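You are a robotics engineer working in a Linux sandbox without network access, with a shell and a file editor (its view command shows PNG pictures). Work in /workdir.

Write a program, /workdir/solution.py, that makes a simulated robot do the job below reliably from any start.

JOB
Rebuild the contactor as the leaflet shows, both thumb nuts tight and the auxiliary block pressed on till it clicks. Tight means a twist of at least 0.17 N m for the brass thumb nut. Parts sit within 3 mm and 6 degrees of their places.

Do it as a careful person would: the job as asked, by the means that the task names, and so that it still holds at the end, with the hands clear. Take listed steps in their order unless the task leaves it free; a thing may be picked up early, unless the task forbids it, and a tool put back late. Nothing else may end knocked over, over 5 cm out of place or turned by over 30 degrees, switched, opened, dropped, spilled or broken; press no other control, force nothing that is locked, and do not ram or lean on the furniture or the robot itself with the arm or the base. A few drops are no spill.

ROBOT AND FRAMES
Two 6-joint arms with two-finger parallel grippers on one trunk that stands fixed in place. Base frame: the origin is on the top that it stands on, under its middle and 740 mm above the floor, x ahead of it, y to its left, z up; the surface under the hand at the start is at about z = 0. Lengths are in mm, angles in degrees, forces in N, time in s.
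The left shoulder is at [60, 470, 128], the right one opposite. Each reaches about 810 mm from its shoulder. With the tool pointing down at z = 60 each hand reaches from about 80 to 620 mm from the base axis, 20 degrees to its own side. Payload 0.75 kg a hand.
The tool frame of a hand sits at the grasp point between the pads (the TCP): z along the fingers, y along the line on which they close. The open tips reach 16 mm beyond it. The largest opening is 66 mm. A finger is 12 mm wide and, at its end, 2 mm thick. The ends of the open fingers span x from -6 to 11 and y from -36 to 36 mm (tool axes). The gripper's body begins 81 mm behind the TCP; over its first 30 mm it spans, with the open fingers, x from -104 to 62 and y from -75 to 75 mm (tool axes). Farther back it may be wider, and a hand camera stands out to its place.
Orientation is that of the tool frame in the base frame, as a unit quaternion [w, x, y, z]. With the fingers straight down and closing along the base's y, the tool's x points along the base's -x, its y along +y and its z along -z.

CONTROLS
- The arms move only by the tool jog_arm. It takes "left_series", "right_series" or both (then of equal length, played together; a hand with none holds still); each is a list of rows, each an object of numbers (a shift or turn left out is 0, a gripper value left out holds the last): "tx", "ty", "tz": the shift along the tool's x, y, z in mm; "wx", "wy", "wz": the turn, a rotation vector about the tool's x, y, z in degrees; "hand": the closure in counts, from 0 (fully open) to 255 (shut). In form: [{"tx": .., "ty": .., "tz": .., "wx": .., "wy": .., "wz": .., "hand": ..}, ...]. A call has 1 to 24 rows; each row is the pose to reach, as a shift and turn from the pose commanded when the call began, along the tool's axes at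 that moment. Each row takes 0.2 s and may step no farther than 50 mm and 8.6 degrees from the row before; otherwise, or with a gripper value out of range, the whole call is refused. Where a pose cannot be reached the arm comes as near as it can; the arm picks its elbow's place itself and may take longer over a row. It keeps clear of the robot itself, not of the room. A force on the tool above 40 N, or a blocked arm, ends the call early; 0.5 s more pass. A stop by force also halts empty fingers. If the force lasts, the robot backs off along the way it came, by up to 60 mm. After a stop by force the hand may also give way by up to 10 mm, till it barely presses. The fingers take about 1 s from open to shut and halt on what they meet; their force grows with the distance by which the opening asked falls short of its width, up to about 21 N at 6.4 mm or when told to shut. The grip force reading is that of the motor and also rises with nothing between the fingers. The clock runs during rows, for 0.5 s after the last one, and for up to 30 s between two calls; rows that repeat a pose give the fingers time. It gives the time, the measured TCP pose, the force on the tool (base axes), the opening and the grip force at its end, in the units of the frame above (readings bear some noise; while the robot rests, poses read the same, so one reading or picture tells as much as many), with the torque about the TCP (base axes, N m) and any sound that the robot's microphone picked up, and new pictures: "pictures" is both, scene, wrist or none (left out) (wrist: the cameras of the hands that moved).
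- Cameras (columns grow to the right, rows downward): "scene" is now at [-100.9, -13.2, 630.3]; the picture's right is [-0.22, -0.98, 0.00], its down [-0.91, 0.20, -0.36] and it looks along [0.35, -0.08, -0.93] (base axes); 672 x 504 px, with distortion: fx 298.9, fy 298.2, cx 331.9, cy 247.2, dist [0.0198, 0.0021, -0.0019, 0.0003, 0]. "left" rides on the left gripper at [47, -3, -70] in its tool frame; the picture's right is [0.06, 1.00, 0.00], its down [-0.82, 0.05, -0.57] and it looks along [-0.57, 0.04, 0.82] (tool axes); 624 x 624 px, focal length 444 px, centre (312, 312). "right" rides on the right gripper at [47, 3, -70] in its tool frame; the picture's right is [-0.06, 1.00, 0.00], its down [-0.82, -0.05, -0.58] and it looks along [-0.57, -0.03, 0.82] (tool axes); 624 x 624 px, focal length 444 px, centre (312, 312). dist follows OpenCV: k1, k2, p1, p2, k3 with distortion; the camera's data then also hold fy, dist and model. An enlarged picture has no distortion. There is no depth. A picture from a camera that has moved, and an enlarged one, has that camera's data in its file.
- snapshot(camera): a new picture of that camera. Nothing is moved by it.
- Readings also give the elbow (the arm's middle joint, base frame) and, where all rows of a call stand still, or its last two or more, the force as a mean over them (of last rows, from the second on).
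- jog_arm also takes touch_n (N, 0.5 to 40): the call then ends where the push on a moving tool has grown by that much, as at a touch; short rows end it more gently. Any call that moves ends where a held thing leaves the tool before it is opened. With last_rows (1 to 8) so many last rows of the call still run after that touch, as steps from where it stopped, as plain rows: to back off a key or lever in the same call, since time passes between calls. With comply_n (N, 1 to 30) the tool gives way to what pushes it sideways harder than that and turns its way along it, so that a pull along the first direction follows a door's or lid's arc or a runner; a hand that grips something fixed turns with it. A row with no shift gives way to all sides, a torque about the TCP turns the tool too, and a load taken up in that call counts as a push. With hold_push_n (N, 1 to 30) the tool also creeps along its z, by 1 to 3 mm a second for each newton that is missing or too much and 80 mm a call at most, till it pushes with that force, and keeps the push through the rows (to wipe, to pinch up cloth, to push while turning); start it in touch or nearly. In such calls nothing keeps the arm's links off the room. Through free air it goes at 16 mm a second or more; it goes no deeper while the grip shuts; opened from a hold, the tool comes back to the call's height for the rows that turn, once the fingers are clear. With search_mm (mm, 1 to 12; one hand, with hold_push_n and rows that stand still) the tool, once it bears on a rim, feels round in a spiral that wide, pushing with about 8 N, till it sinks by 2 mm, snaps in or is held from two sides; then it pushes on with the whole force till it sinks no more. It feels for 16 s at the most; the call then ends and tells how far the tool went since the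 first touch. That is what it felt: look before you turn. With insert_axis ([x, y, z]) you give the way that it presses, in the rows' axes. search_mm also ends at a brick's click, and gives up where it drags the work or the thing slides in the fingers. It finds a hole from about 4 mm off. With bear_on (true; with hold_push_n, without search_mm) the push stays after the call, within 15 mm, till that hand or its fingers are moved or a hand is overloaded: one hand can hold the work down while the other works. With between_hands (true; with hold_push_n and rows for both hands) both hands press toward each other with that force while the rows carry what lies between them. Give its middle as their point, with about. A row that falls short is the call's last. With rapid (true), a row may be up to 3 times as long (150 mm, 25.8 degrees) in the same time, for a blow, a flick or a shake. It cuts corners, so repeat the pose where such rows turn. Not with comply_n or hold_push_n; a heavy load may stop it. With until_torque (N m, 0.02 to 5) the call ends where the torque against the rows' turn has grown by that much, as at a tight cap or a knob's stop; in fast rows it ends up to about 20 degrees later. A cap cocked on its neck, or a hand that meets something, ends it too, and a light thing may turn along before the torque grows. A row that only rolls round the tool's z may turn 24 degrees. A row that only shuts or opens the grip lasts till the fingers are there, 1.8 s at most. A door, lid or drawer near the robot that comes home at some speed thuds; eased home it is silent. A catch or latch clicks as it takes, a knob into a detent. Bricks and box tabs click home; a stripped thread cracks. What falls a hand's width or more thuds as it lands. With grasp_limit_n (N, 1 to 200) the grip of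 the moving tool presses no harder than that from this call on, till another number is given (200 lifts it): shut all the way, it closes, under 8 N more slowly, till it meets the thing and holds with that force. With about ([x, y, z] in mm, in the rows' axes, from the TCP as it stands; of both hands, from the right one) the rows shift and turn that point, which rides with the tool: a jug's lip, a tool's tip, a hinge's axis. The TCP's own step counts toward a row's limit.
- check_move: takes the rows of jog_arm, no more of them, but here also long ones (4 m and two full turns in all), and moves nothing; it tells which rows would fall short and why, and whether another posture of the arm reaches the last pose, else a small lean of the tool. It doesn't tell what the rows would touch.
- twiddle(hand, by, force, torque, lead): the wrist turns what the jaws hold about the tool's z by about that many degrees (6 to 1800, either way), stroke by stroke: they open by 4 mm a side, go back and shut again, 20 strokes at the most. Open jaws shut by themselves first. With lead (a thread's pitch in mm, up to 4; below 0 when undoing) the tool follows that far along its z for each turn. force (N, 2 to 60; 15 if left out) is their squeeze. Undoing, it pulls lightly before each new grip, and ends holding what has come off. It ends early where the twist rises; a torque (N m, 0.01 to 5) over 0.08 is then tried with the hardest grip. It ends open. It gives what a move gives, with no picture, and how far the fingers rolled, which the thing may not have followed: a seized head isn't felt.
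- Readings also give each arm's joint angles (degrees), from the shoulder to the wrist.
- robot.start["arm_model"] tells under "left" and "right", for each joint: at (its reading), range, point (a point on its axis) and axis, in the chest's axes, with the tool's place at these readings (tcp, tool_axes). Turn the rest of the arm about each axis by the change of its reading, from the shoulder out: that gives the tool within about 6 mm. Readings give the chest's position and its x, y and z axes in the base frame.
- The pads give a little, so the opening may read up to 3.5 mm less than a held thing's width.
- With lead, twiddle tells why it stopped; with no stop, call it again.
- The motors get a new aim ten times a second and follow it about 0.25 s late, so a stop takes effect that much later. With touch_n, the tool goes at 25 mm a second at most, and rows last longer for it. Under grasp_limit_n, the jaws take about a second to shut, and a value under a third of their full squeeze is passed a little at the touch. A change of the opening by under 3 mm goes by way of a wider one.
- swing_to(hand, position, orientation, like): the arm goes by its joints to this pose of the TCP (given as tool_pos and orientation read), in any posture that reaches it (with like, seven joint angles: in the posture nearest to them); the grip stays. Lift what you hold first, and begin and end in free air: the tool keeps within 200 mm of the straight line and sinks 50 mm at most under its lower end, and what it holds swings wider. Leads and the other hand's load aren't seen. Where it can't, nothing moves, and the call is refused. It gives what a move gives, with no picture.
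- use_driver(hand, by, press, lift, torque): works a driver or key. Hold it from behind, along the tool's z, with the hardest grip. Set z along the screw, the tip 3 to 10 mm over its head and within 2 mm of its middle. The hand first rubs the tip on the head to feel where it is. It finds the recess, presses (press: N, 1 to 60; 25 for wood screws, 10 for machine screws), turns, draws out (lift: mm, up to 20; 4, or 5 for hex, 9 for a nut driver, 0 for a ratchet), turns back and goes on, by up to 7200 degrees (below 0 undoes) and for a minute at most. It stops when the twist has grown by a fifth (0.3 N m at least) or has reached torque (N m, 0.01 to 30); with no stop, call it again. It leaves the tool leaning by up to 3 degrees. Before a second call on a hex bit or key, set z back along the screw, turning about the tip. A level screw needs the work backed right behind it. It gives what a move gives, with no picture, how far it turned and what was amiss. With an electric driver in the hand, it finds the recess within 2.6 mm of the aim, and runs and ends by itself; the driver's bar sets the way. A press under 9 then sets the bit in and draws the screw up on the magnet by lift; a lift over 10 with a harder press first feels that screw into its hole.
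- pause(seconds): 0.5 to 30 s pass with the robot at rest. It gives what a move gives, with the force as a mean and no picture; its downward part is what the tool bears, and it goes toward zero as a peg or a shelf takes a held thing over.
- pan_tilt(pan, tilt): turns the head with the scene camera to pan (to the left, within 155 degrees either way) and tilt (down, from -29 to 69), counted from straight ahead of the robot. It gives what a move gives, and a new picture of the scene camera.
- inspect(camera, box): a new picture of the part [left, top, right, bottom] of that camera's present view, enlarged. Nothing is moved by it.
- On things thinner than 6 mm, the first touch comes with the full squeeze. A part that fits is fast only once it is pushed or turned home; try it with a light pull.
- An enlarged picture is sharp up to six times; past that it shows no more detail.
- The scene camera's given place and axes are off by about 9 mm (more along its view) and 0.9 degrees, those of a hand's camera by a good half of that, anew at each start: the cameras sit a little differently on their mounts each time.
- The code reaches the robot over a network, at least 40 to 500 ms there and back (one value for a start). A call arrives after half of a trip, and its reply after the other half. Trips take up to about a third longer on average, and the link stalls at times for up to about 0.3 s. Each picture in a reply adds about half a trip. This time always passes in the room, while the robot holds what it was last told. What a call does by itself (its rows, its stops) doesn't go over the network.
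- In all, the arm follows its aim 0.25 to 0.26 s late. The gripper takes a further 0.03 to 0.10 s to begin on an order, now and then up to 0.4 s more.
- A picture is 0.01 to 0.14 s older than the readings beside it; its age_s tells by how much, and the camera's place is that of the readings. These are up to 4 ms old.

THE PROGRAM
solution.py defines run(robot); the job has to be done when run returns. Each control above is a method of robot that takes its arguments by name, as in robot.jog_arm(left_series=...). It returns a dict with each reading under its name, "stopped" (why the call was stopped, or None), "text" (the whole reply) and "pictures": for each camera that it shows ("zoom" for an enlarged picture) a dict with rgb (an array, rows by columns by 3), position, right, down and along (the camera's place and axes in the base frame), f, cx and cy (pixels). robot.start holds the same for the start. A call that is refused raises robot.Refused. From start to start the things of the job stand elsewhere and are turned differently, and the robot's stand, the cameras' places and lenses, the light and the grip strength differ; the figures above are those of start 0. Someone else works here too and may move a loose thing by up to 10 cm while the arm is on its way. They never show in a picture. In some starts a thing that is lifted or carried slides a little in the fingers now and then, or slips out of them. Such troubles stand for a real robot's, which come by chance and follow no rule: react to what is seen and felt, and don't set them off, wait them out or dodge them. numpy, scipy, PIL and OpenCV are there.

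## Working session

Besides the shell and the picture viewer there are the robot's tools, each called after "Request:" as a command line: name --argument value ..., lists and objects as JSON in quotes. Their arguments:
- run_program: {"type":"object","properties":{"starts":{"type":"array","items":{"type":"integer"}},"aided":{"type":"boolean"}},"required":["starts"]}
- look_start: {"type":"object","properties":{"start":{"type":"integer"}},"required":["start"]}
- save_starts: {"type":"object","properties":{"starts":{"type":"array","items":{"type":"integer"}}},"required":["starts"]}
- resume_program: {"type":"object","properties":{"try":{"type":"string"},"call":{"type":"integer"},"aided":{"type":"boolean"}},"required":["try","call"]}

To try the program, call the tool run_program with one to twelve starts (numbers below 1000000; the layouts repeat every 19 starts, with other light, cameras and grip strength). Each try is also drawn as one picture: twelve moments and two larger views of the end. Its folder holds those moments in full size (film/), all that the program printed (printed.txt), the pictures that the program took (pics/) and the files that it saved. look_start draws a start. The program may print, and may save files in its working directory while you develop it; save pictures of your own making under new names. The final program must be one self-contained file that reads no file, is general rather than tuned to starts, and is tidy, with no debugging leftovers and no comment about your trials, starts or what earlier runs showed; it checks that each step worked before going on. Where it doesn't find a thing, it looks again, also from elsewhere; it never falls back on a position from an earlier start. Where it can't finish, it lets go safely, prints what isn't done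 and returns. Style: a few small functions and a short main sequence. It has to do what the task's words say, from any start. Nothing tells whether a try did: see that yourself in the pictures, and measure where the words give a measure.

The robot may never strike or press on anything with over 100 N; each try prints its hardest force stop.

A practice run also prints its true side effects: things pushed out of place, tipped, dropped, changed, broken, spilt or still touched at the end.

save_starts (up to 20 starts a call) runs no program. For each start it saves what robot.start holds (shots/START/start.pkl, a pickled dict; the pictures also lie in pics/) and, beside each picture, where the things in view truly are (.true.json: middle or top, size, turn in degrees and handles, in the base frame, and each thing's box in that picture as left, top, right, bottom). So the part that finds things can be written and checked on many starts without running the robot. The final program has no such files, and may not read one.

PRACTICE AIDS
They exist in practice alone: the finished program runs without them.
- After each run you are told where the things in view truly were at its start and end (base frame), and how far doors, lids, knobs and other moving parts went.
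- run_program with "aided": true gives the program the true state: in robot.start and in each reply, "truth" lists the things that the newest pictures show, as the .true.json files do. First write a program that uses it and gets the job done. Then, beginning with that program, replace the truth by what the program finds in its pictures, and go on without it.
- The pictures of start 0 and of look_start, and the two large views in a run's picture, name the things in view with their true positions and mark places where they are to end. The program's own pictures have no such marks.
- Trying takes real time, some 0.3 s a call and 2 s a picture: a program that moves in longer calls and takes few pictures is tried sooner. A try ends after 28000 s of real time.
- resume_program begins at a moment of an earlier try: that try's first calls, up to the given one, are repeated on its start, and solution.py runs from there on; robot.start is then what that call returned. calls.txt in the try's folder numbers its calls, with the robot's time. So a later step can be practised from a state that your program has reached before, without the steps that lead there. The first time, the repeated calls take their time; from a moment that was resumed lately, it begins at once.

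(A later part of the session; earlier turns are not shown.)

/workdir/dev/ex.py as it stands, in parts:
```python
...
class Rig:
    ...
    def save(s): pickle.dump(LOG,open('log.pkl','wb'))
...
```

View /tmp/a.png

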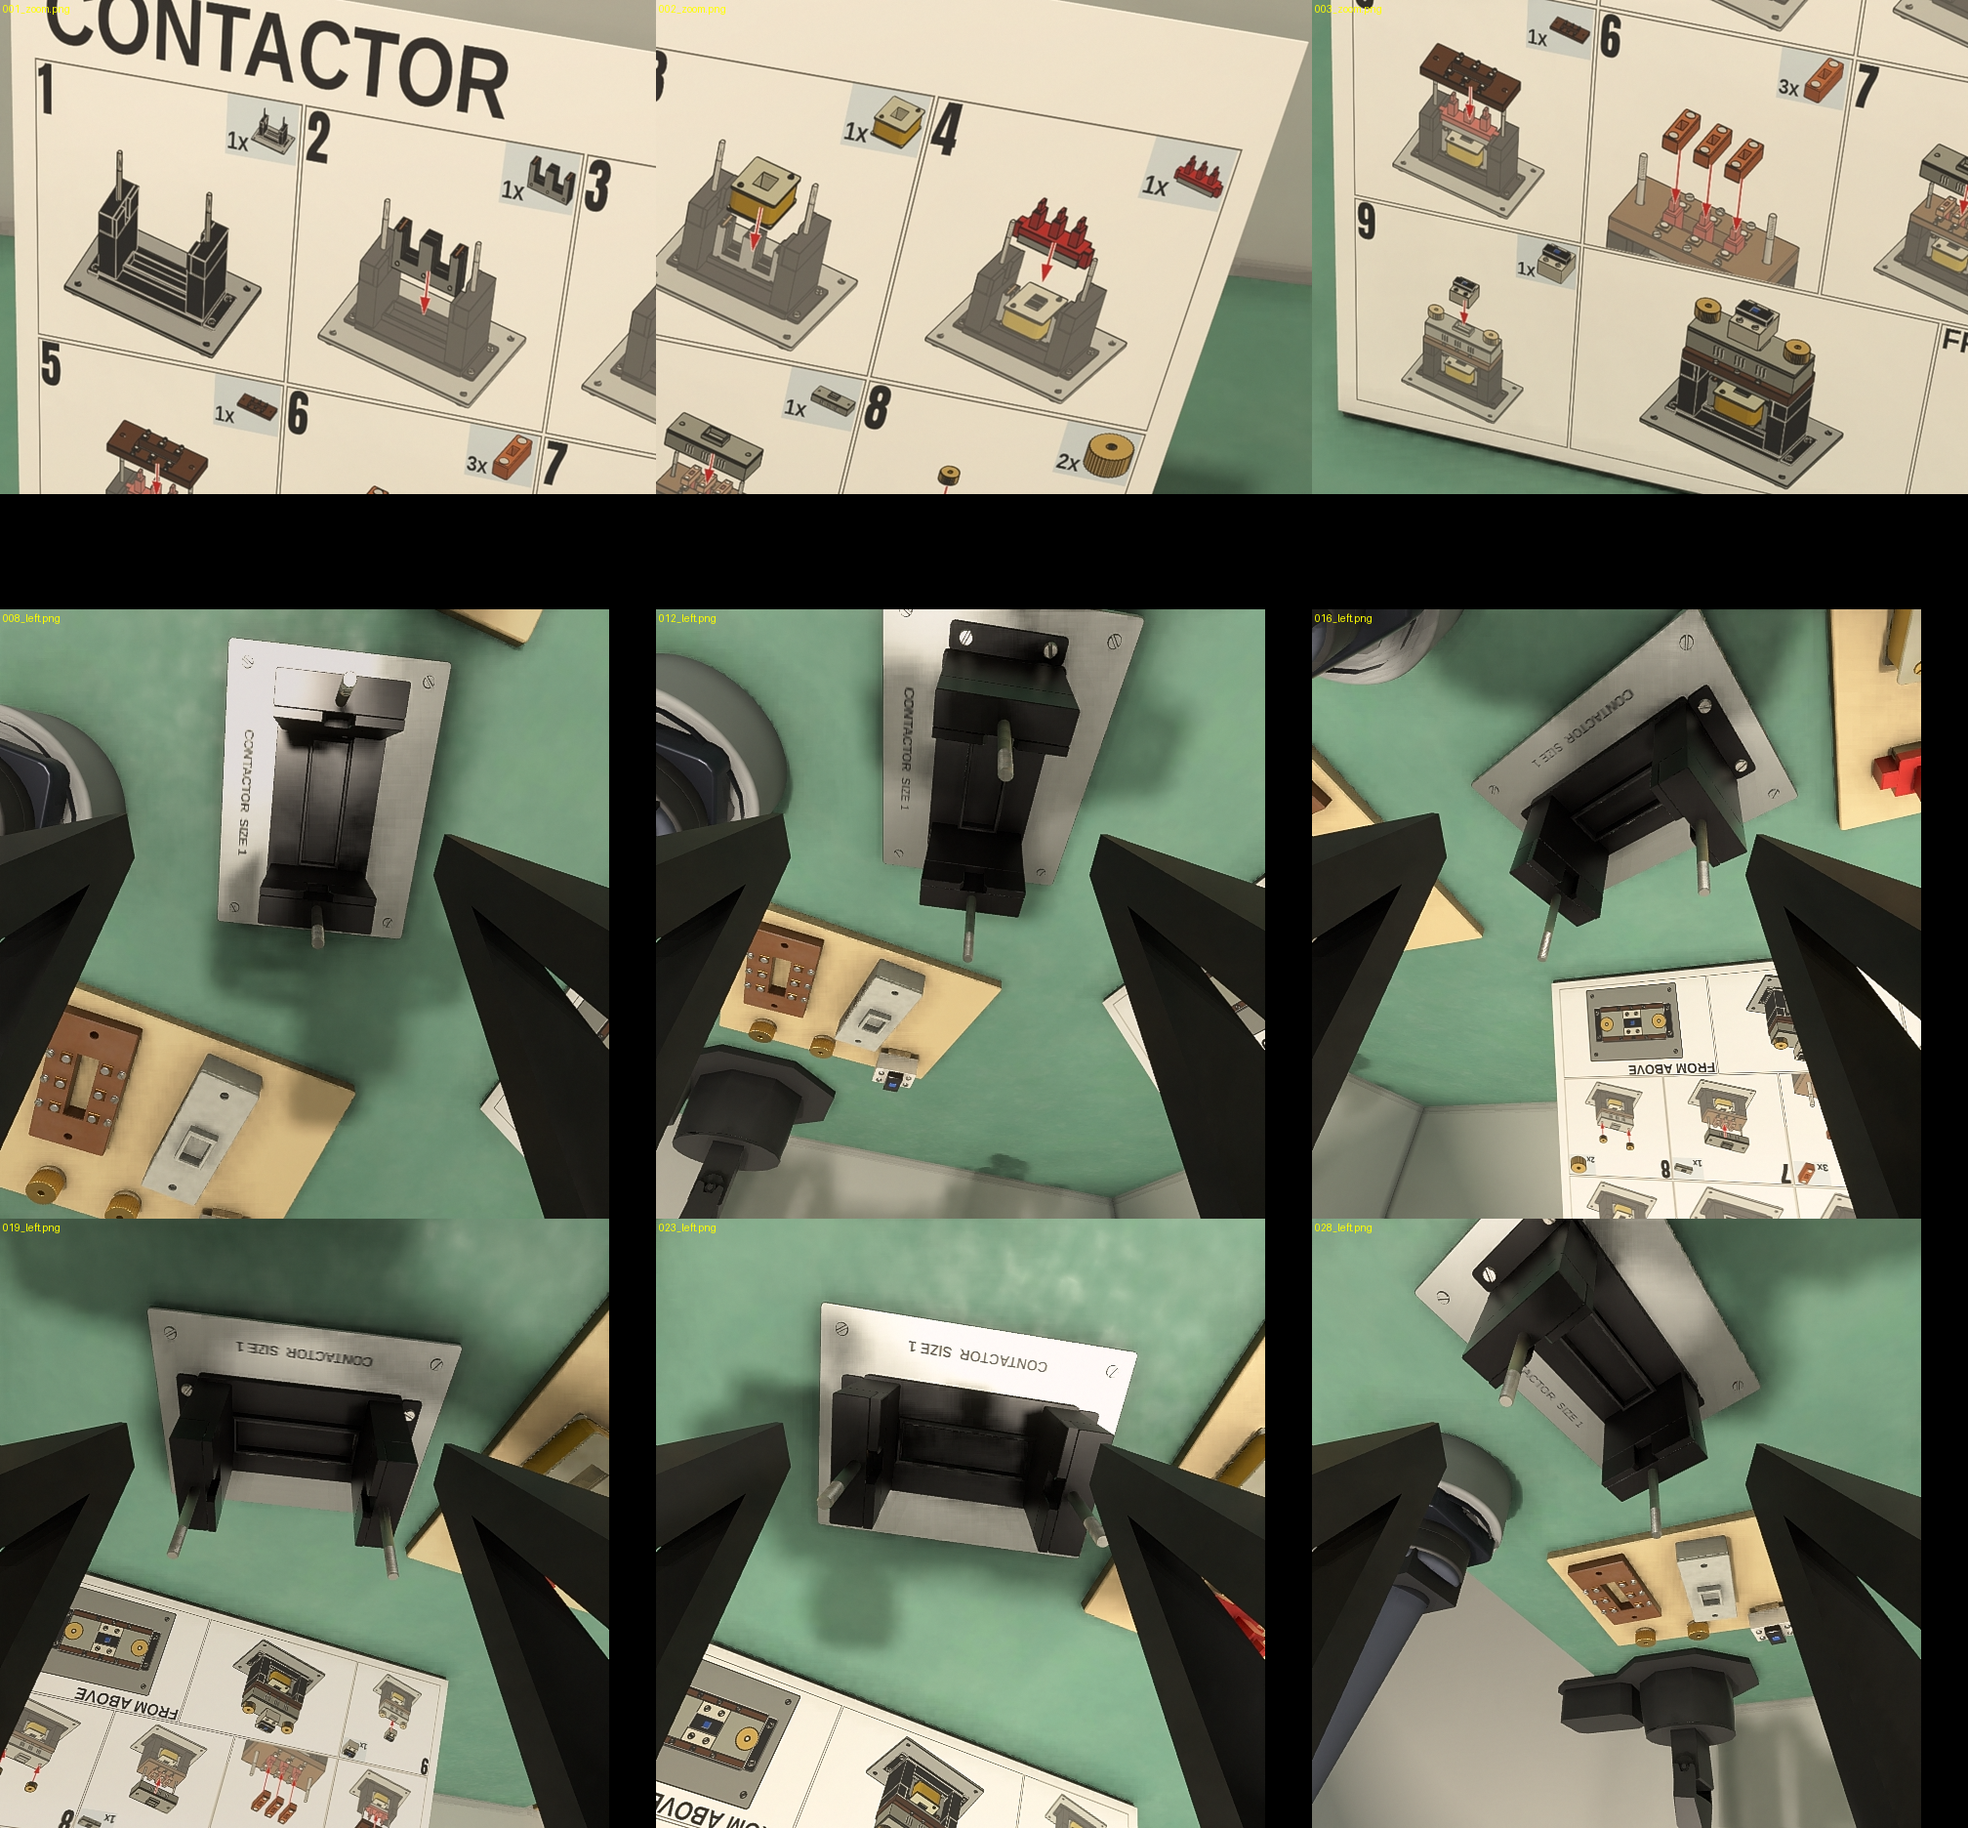

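View /tmp/b.png

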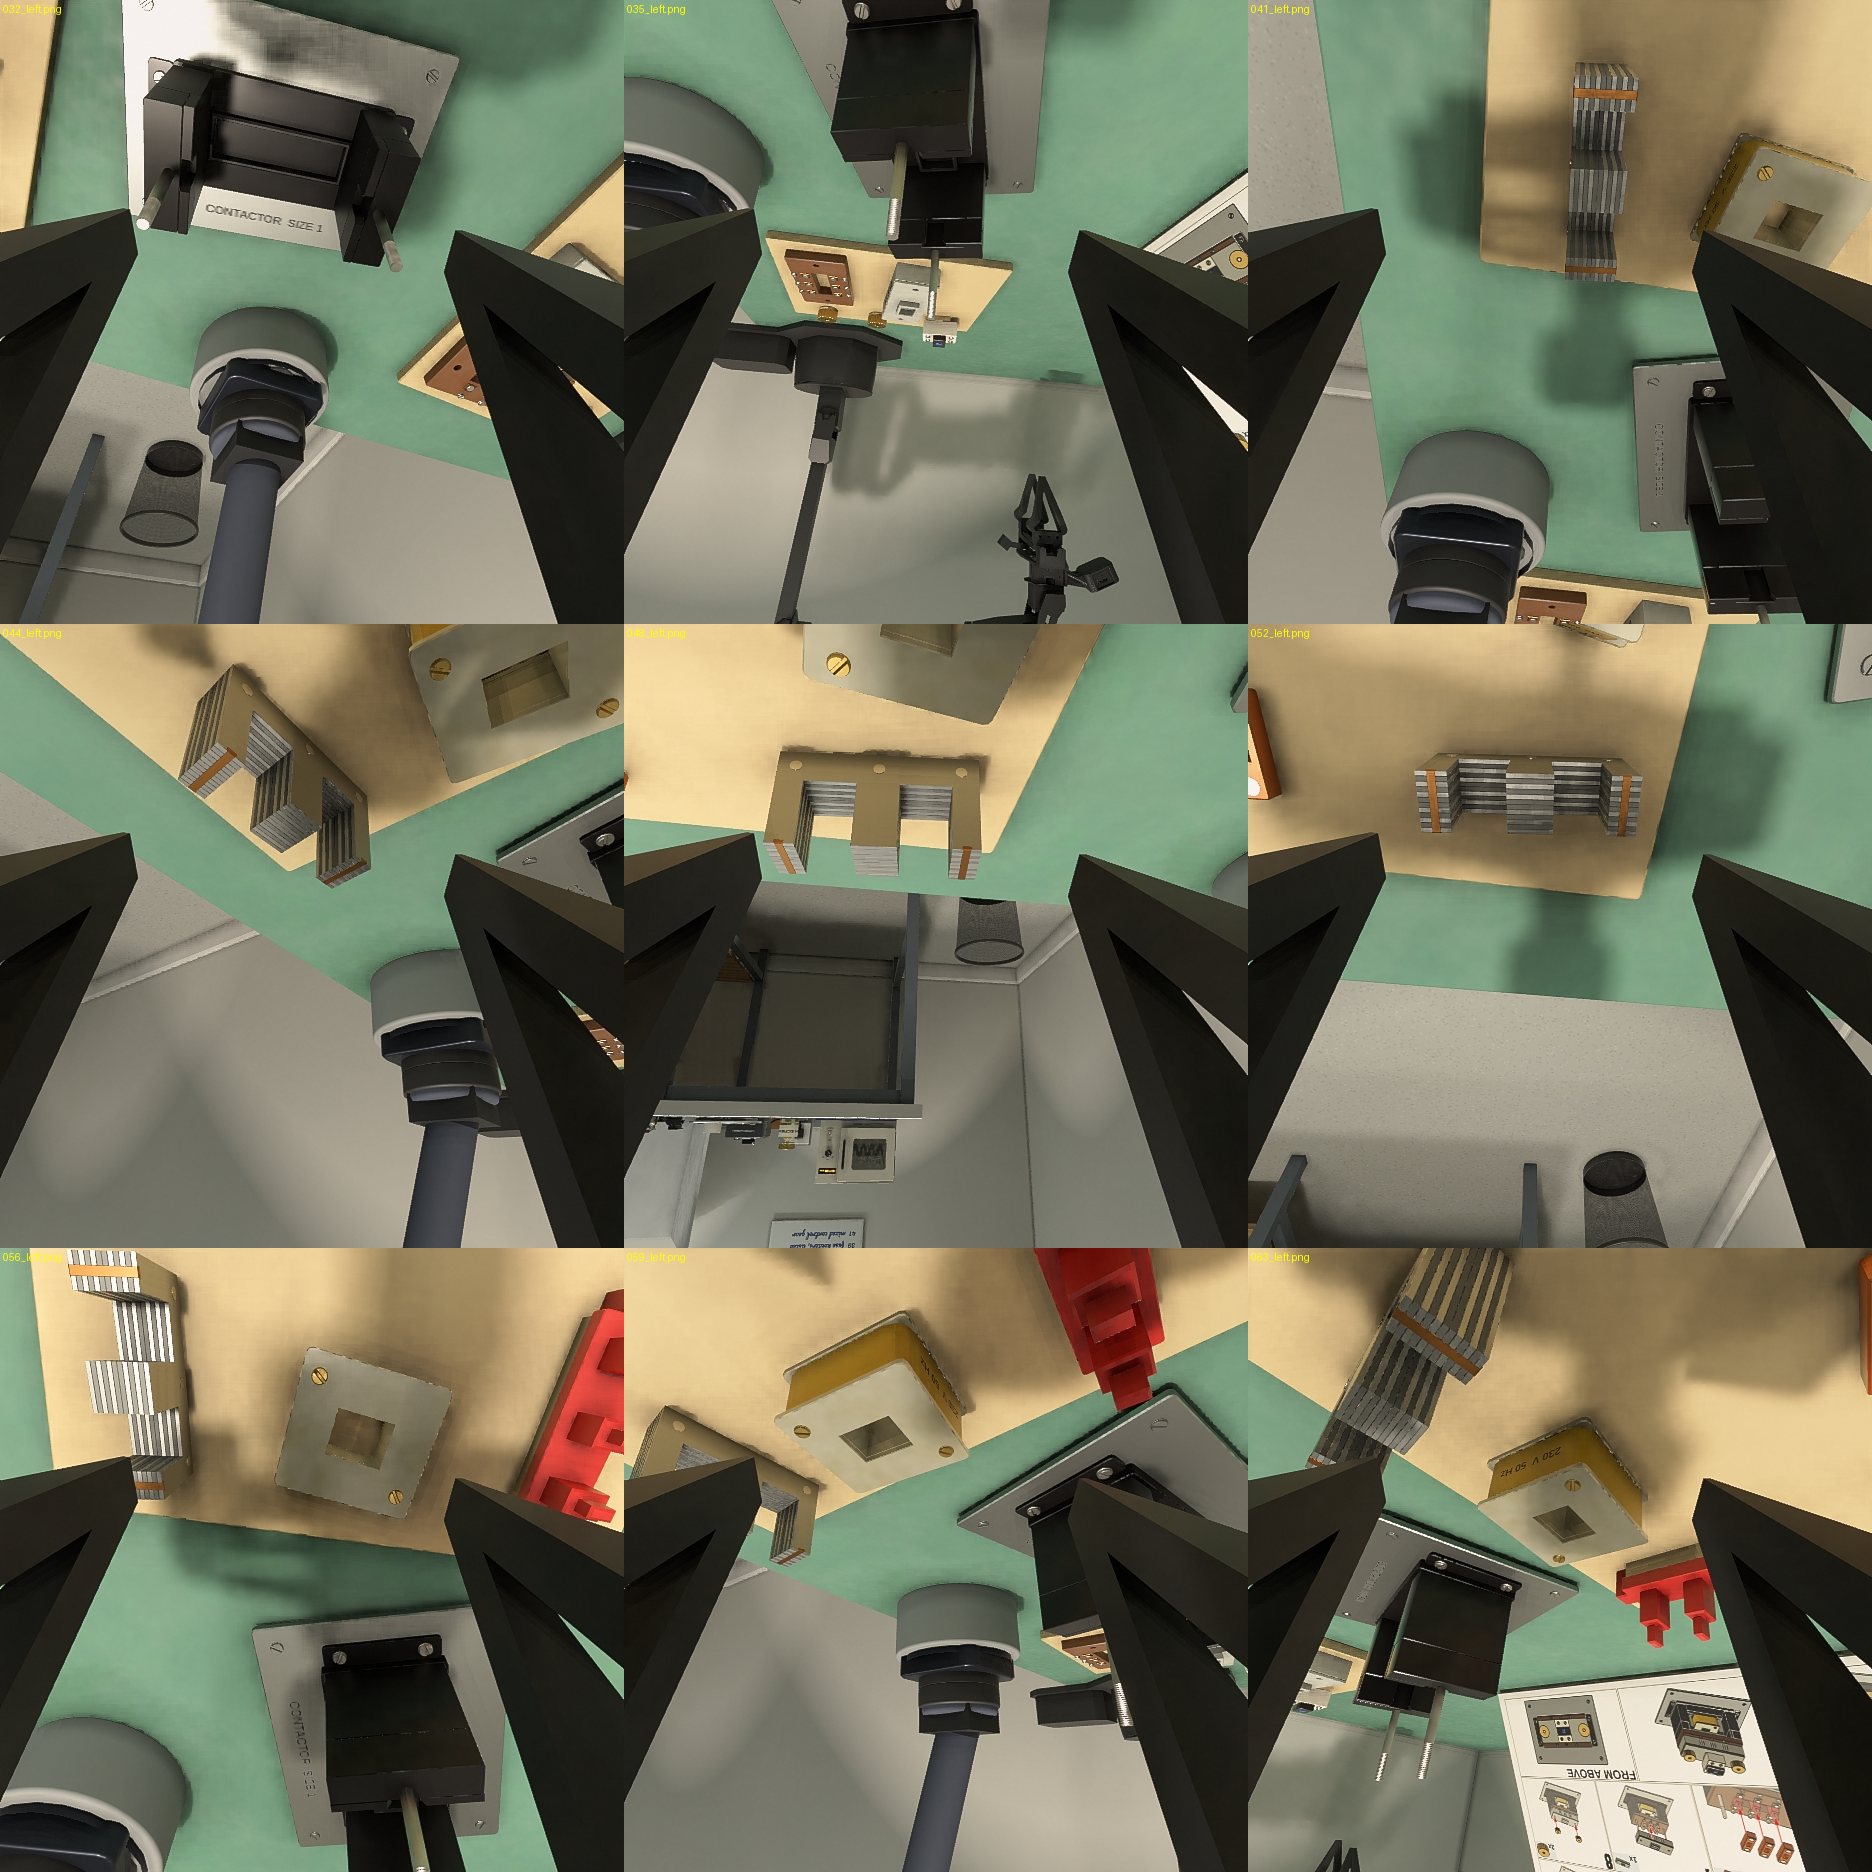

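View /tmp/c.png

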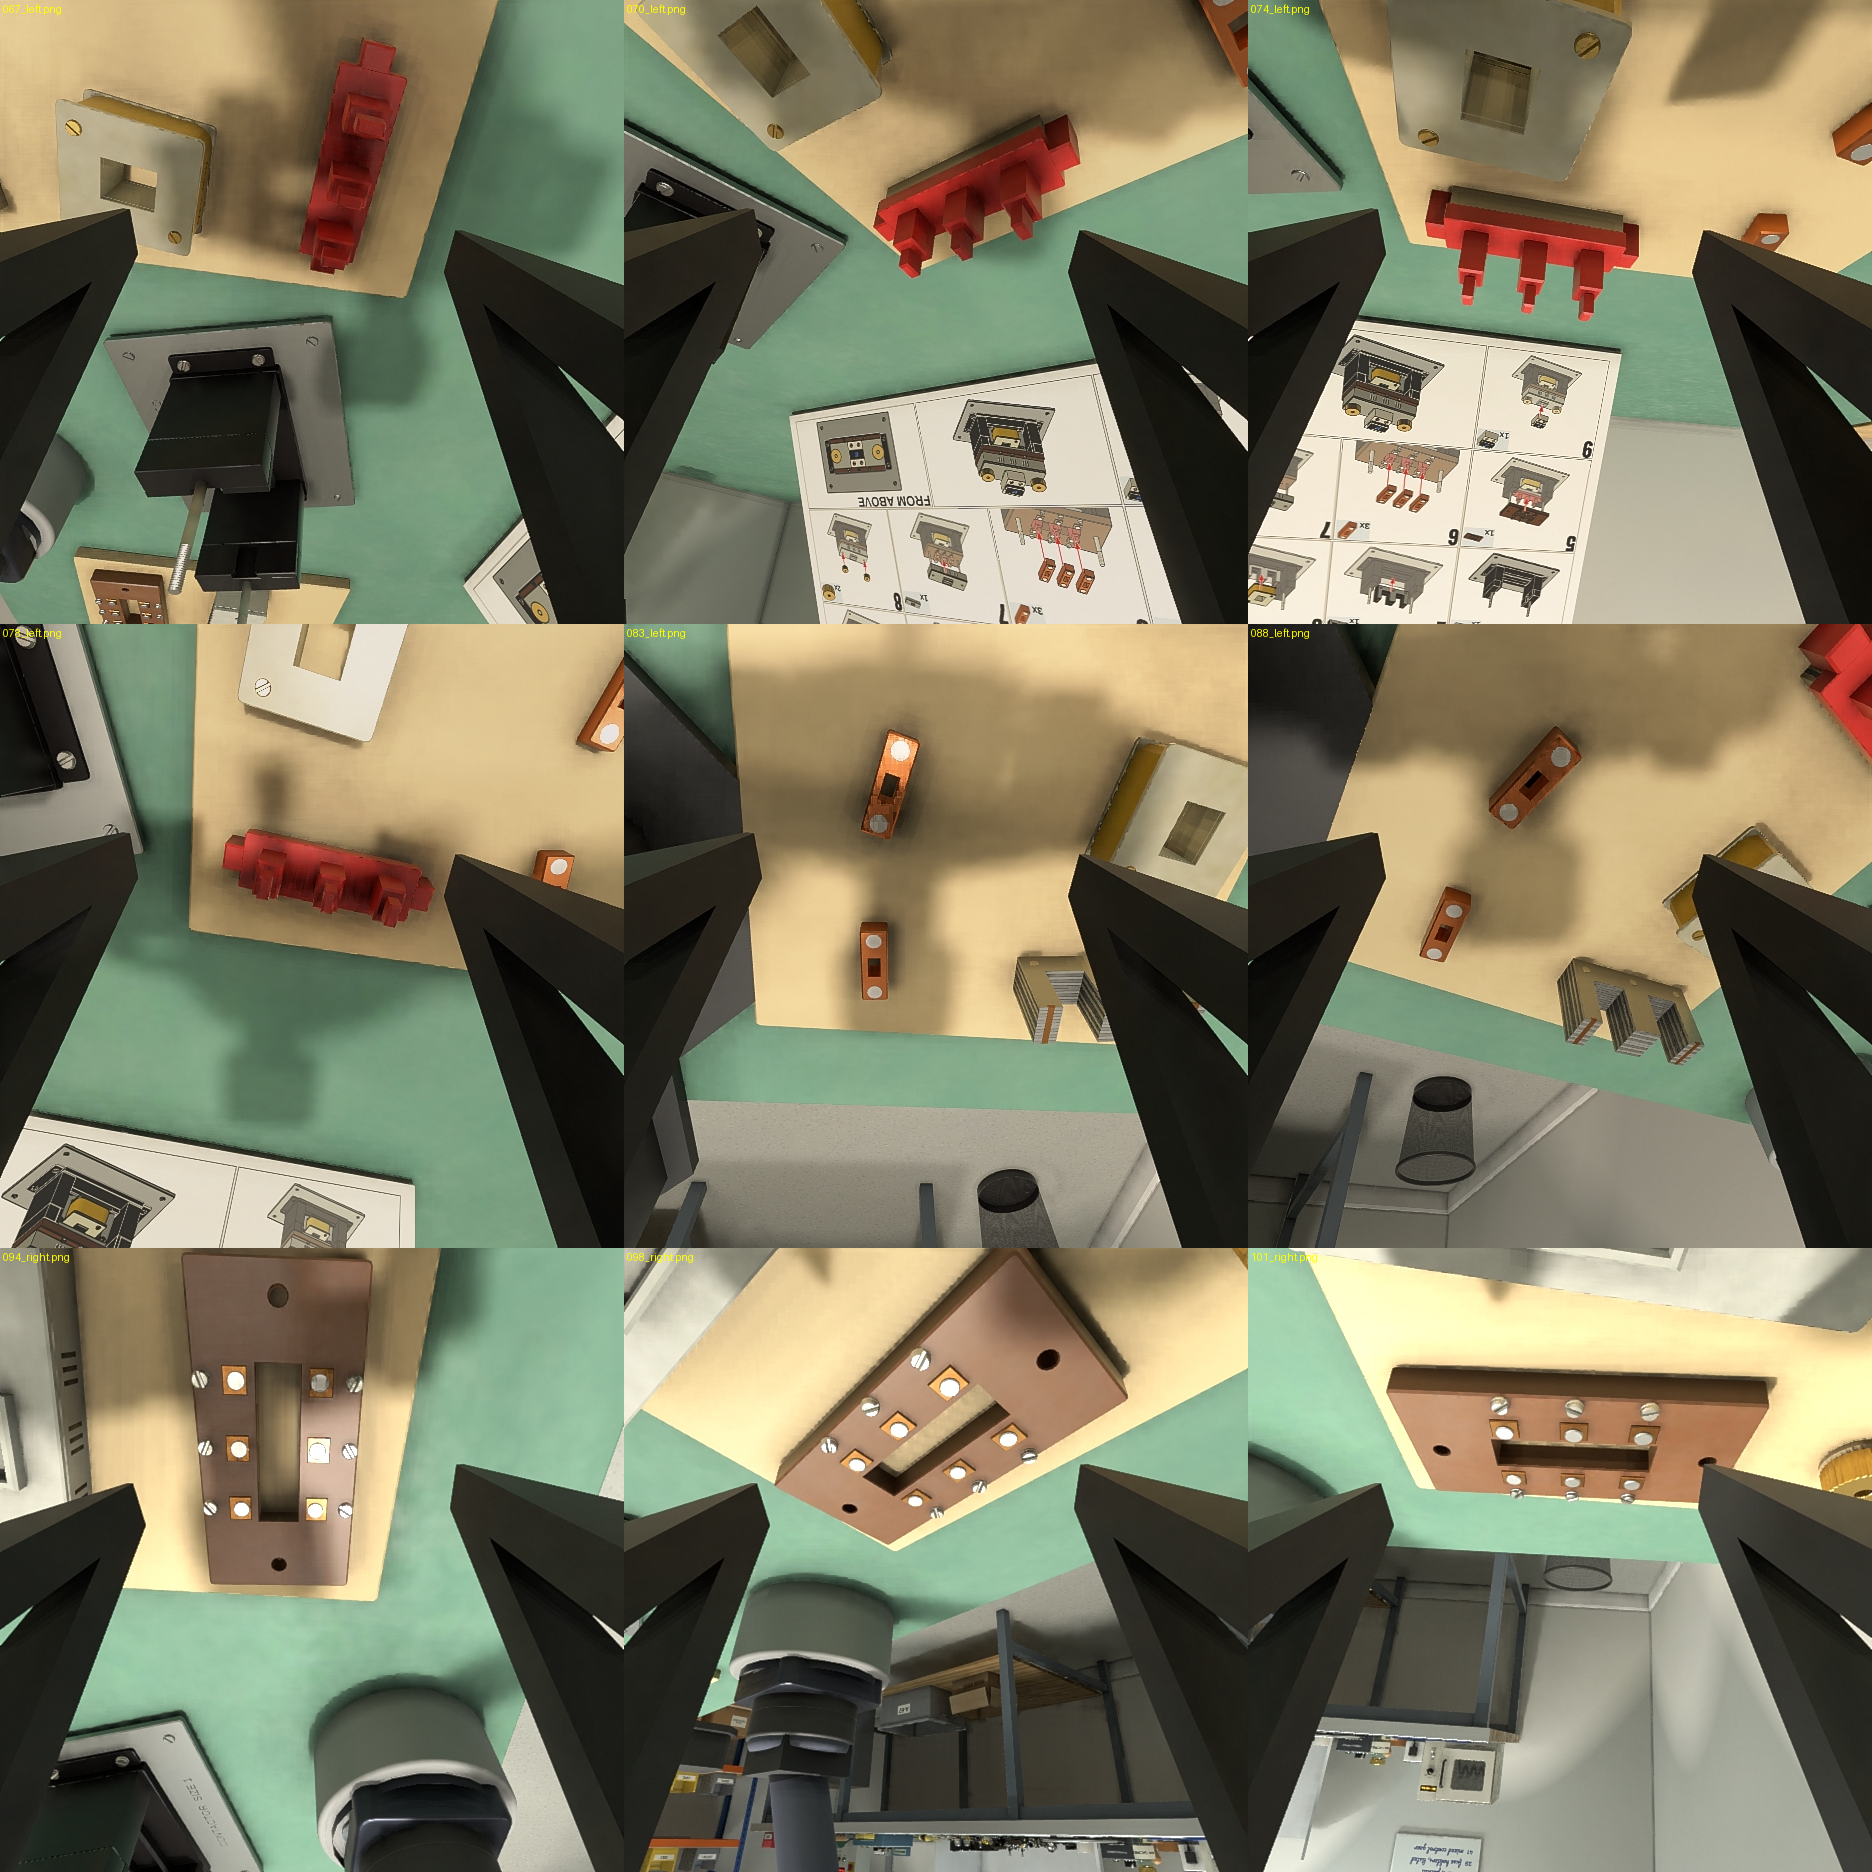

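View /tmp/d.png

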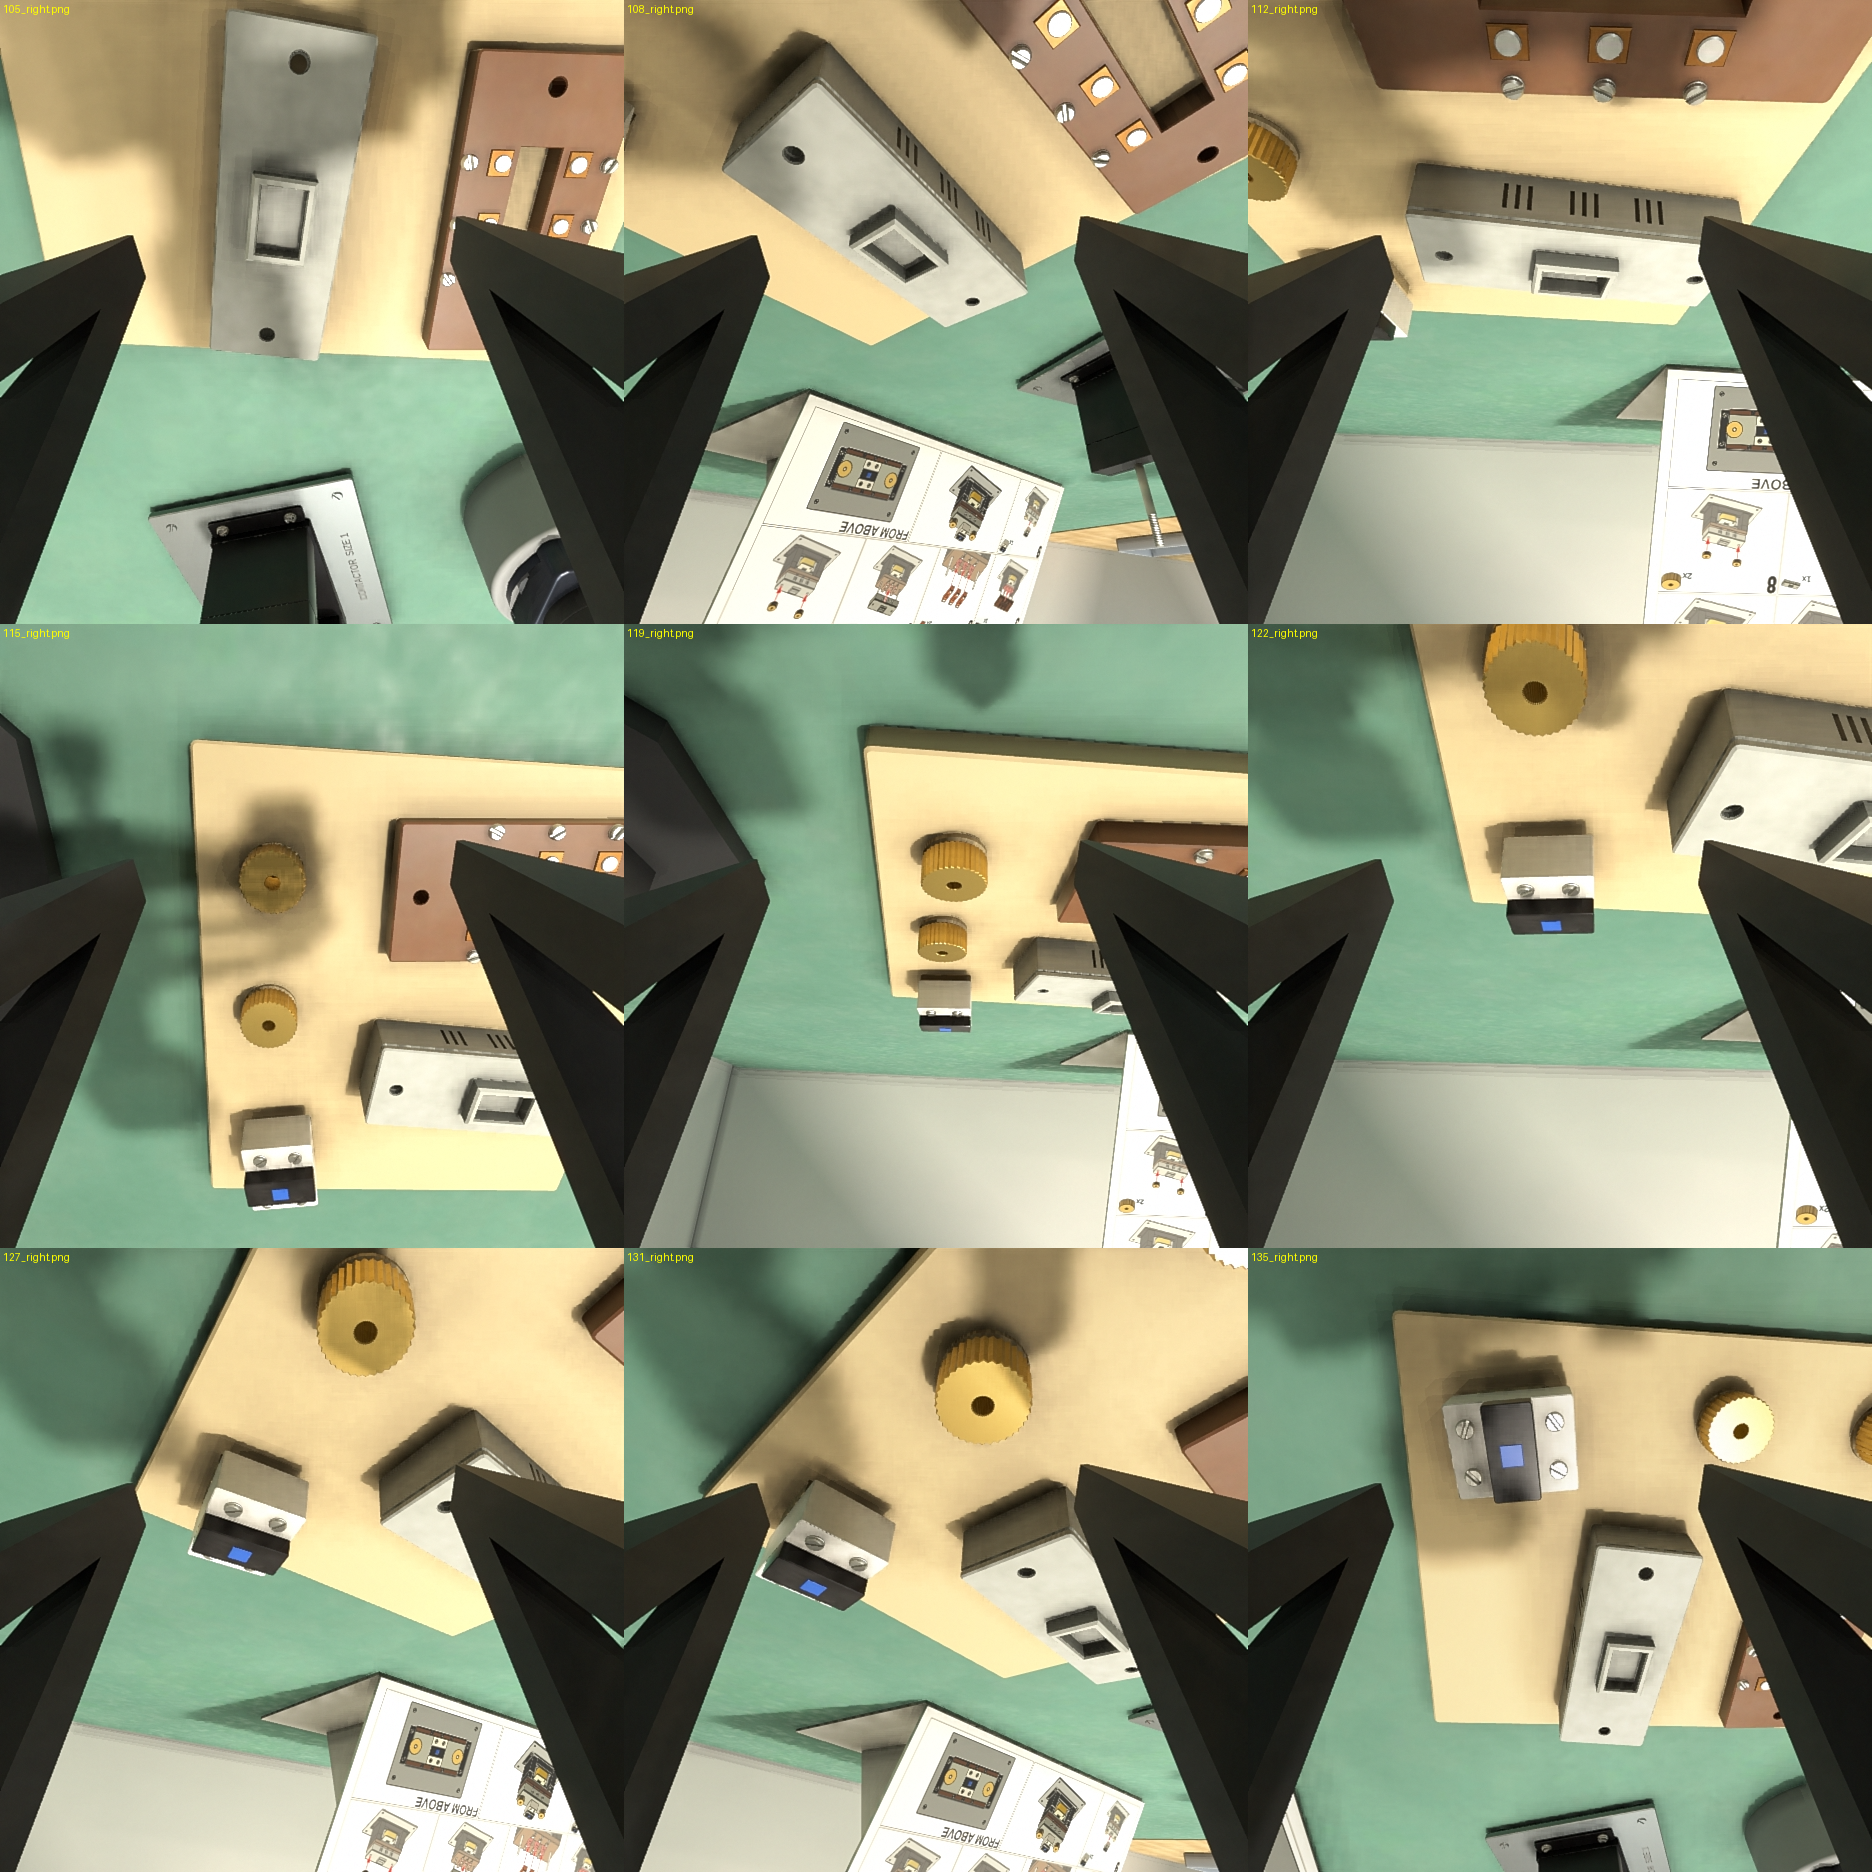

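```bash
cd /workdir; python3 - <<'EOF'
import cv2,numpy as np,pickle
from PIL import Image,ImageDraw
W=Image.new('RGB',(4*500,5*130*2))
acc={}
for i in range(19):
    d=pickle.load(open(f'shots/{i}/start.pkl','rb'))
    for k,h in enumerate(('left','right')):
        im=Image.fromarray(d['pictures'][h]['rgb']).crop((60,200,560,330))
        ImageDraw.Draw(im).text((230,3),f'{i} {h}',fill=(255,0,0))
        W.paste(im,(500*((2*i+k)%4),130*((2*i+k)//4)))
W.save('/tmp/a.png')
EOF
```

```text
(no output)
```

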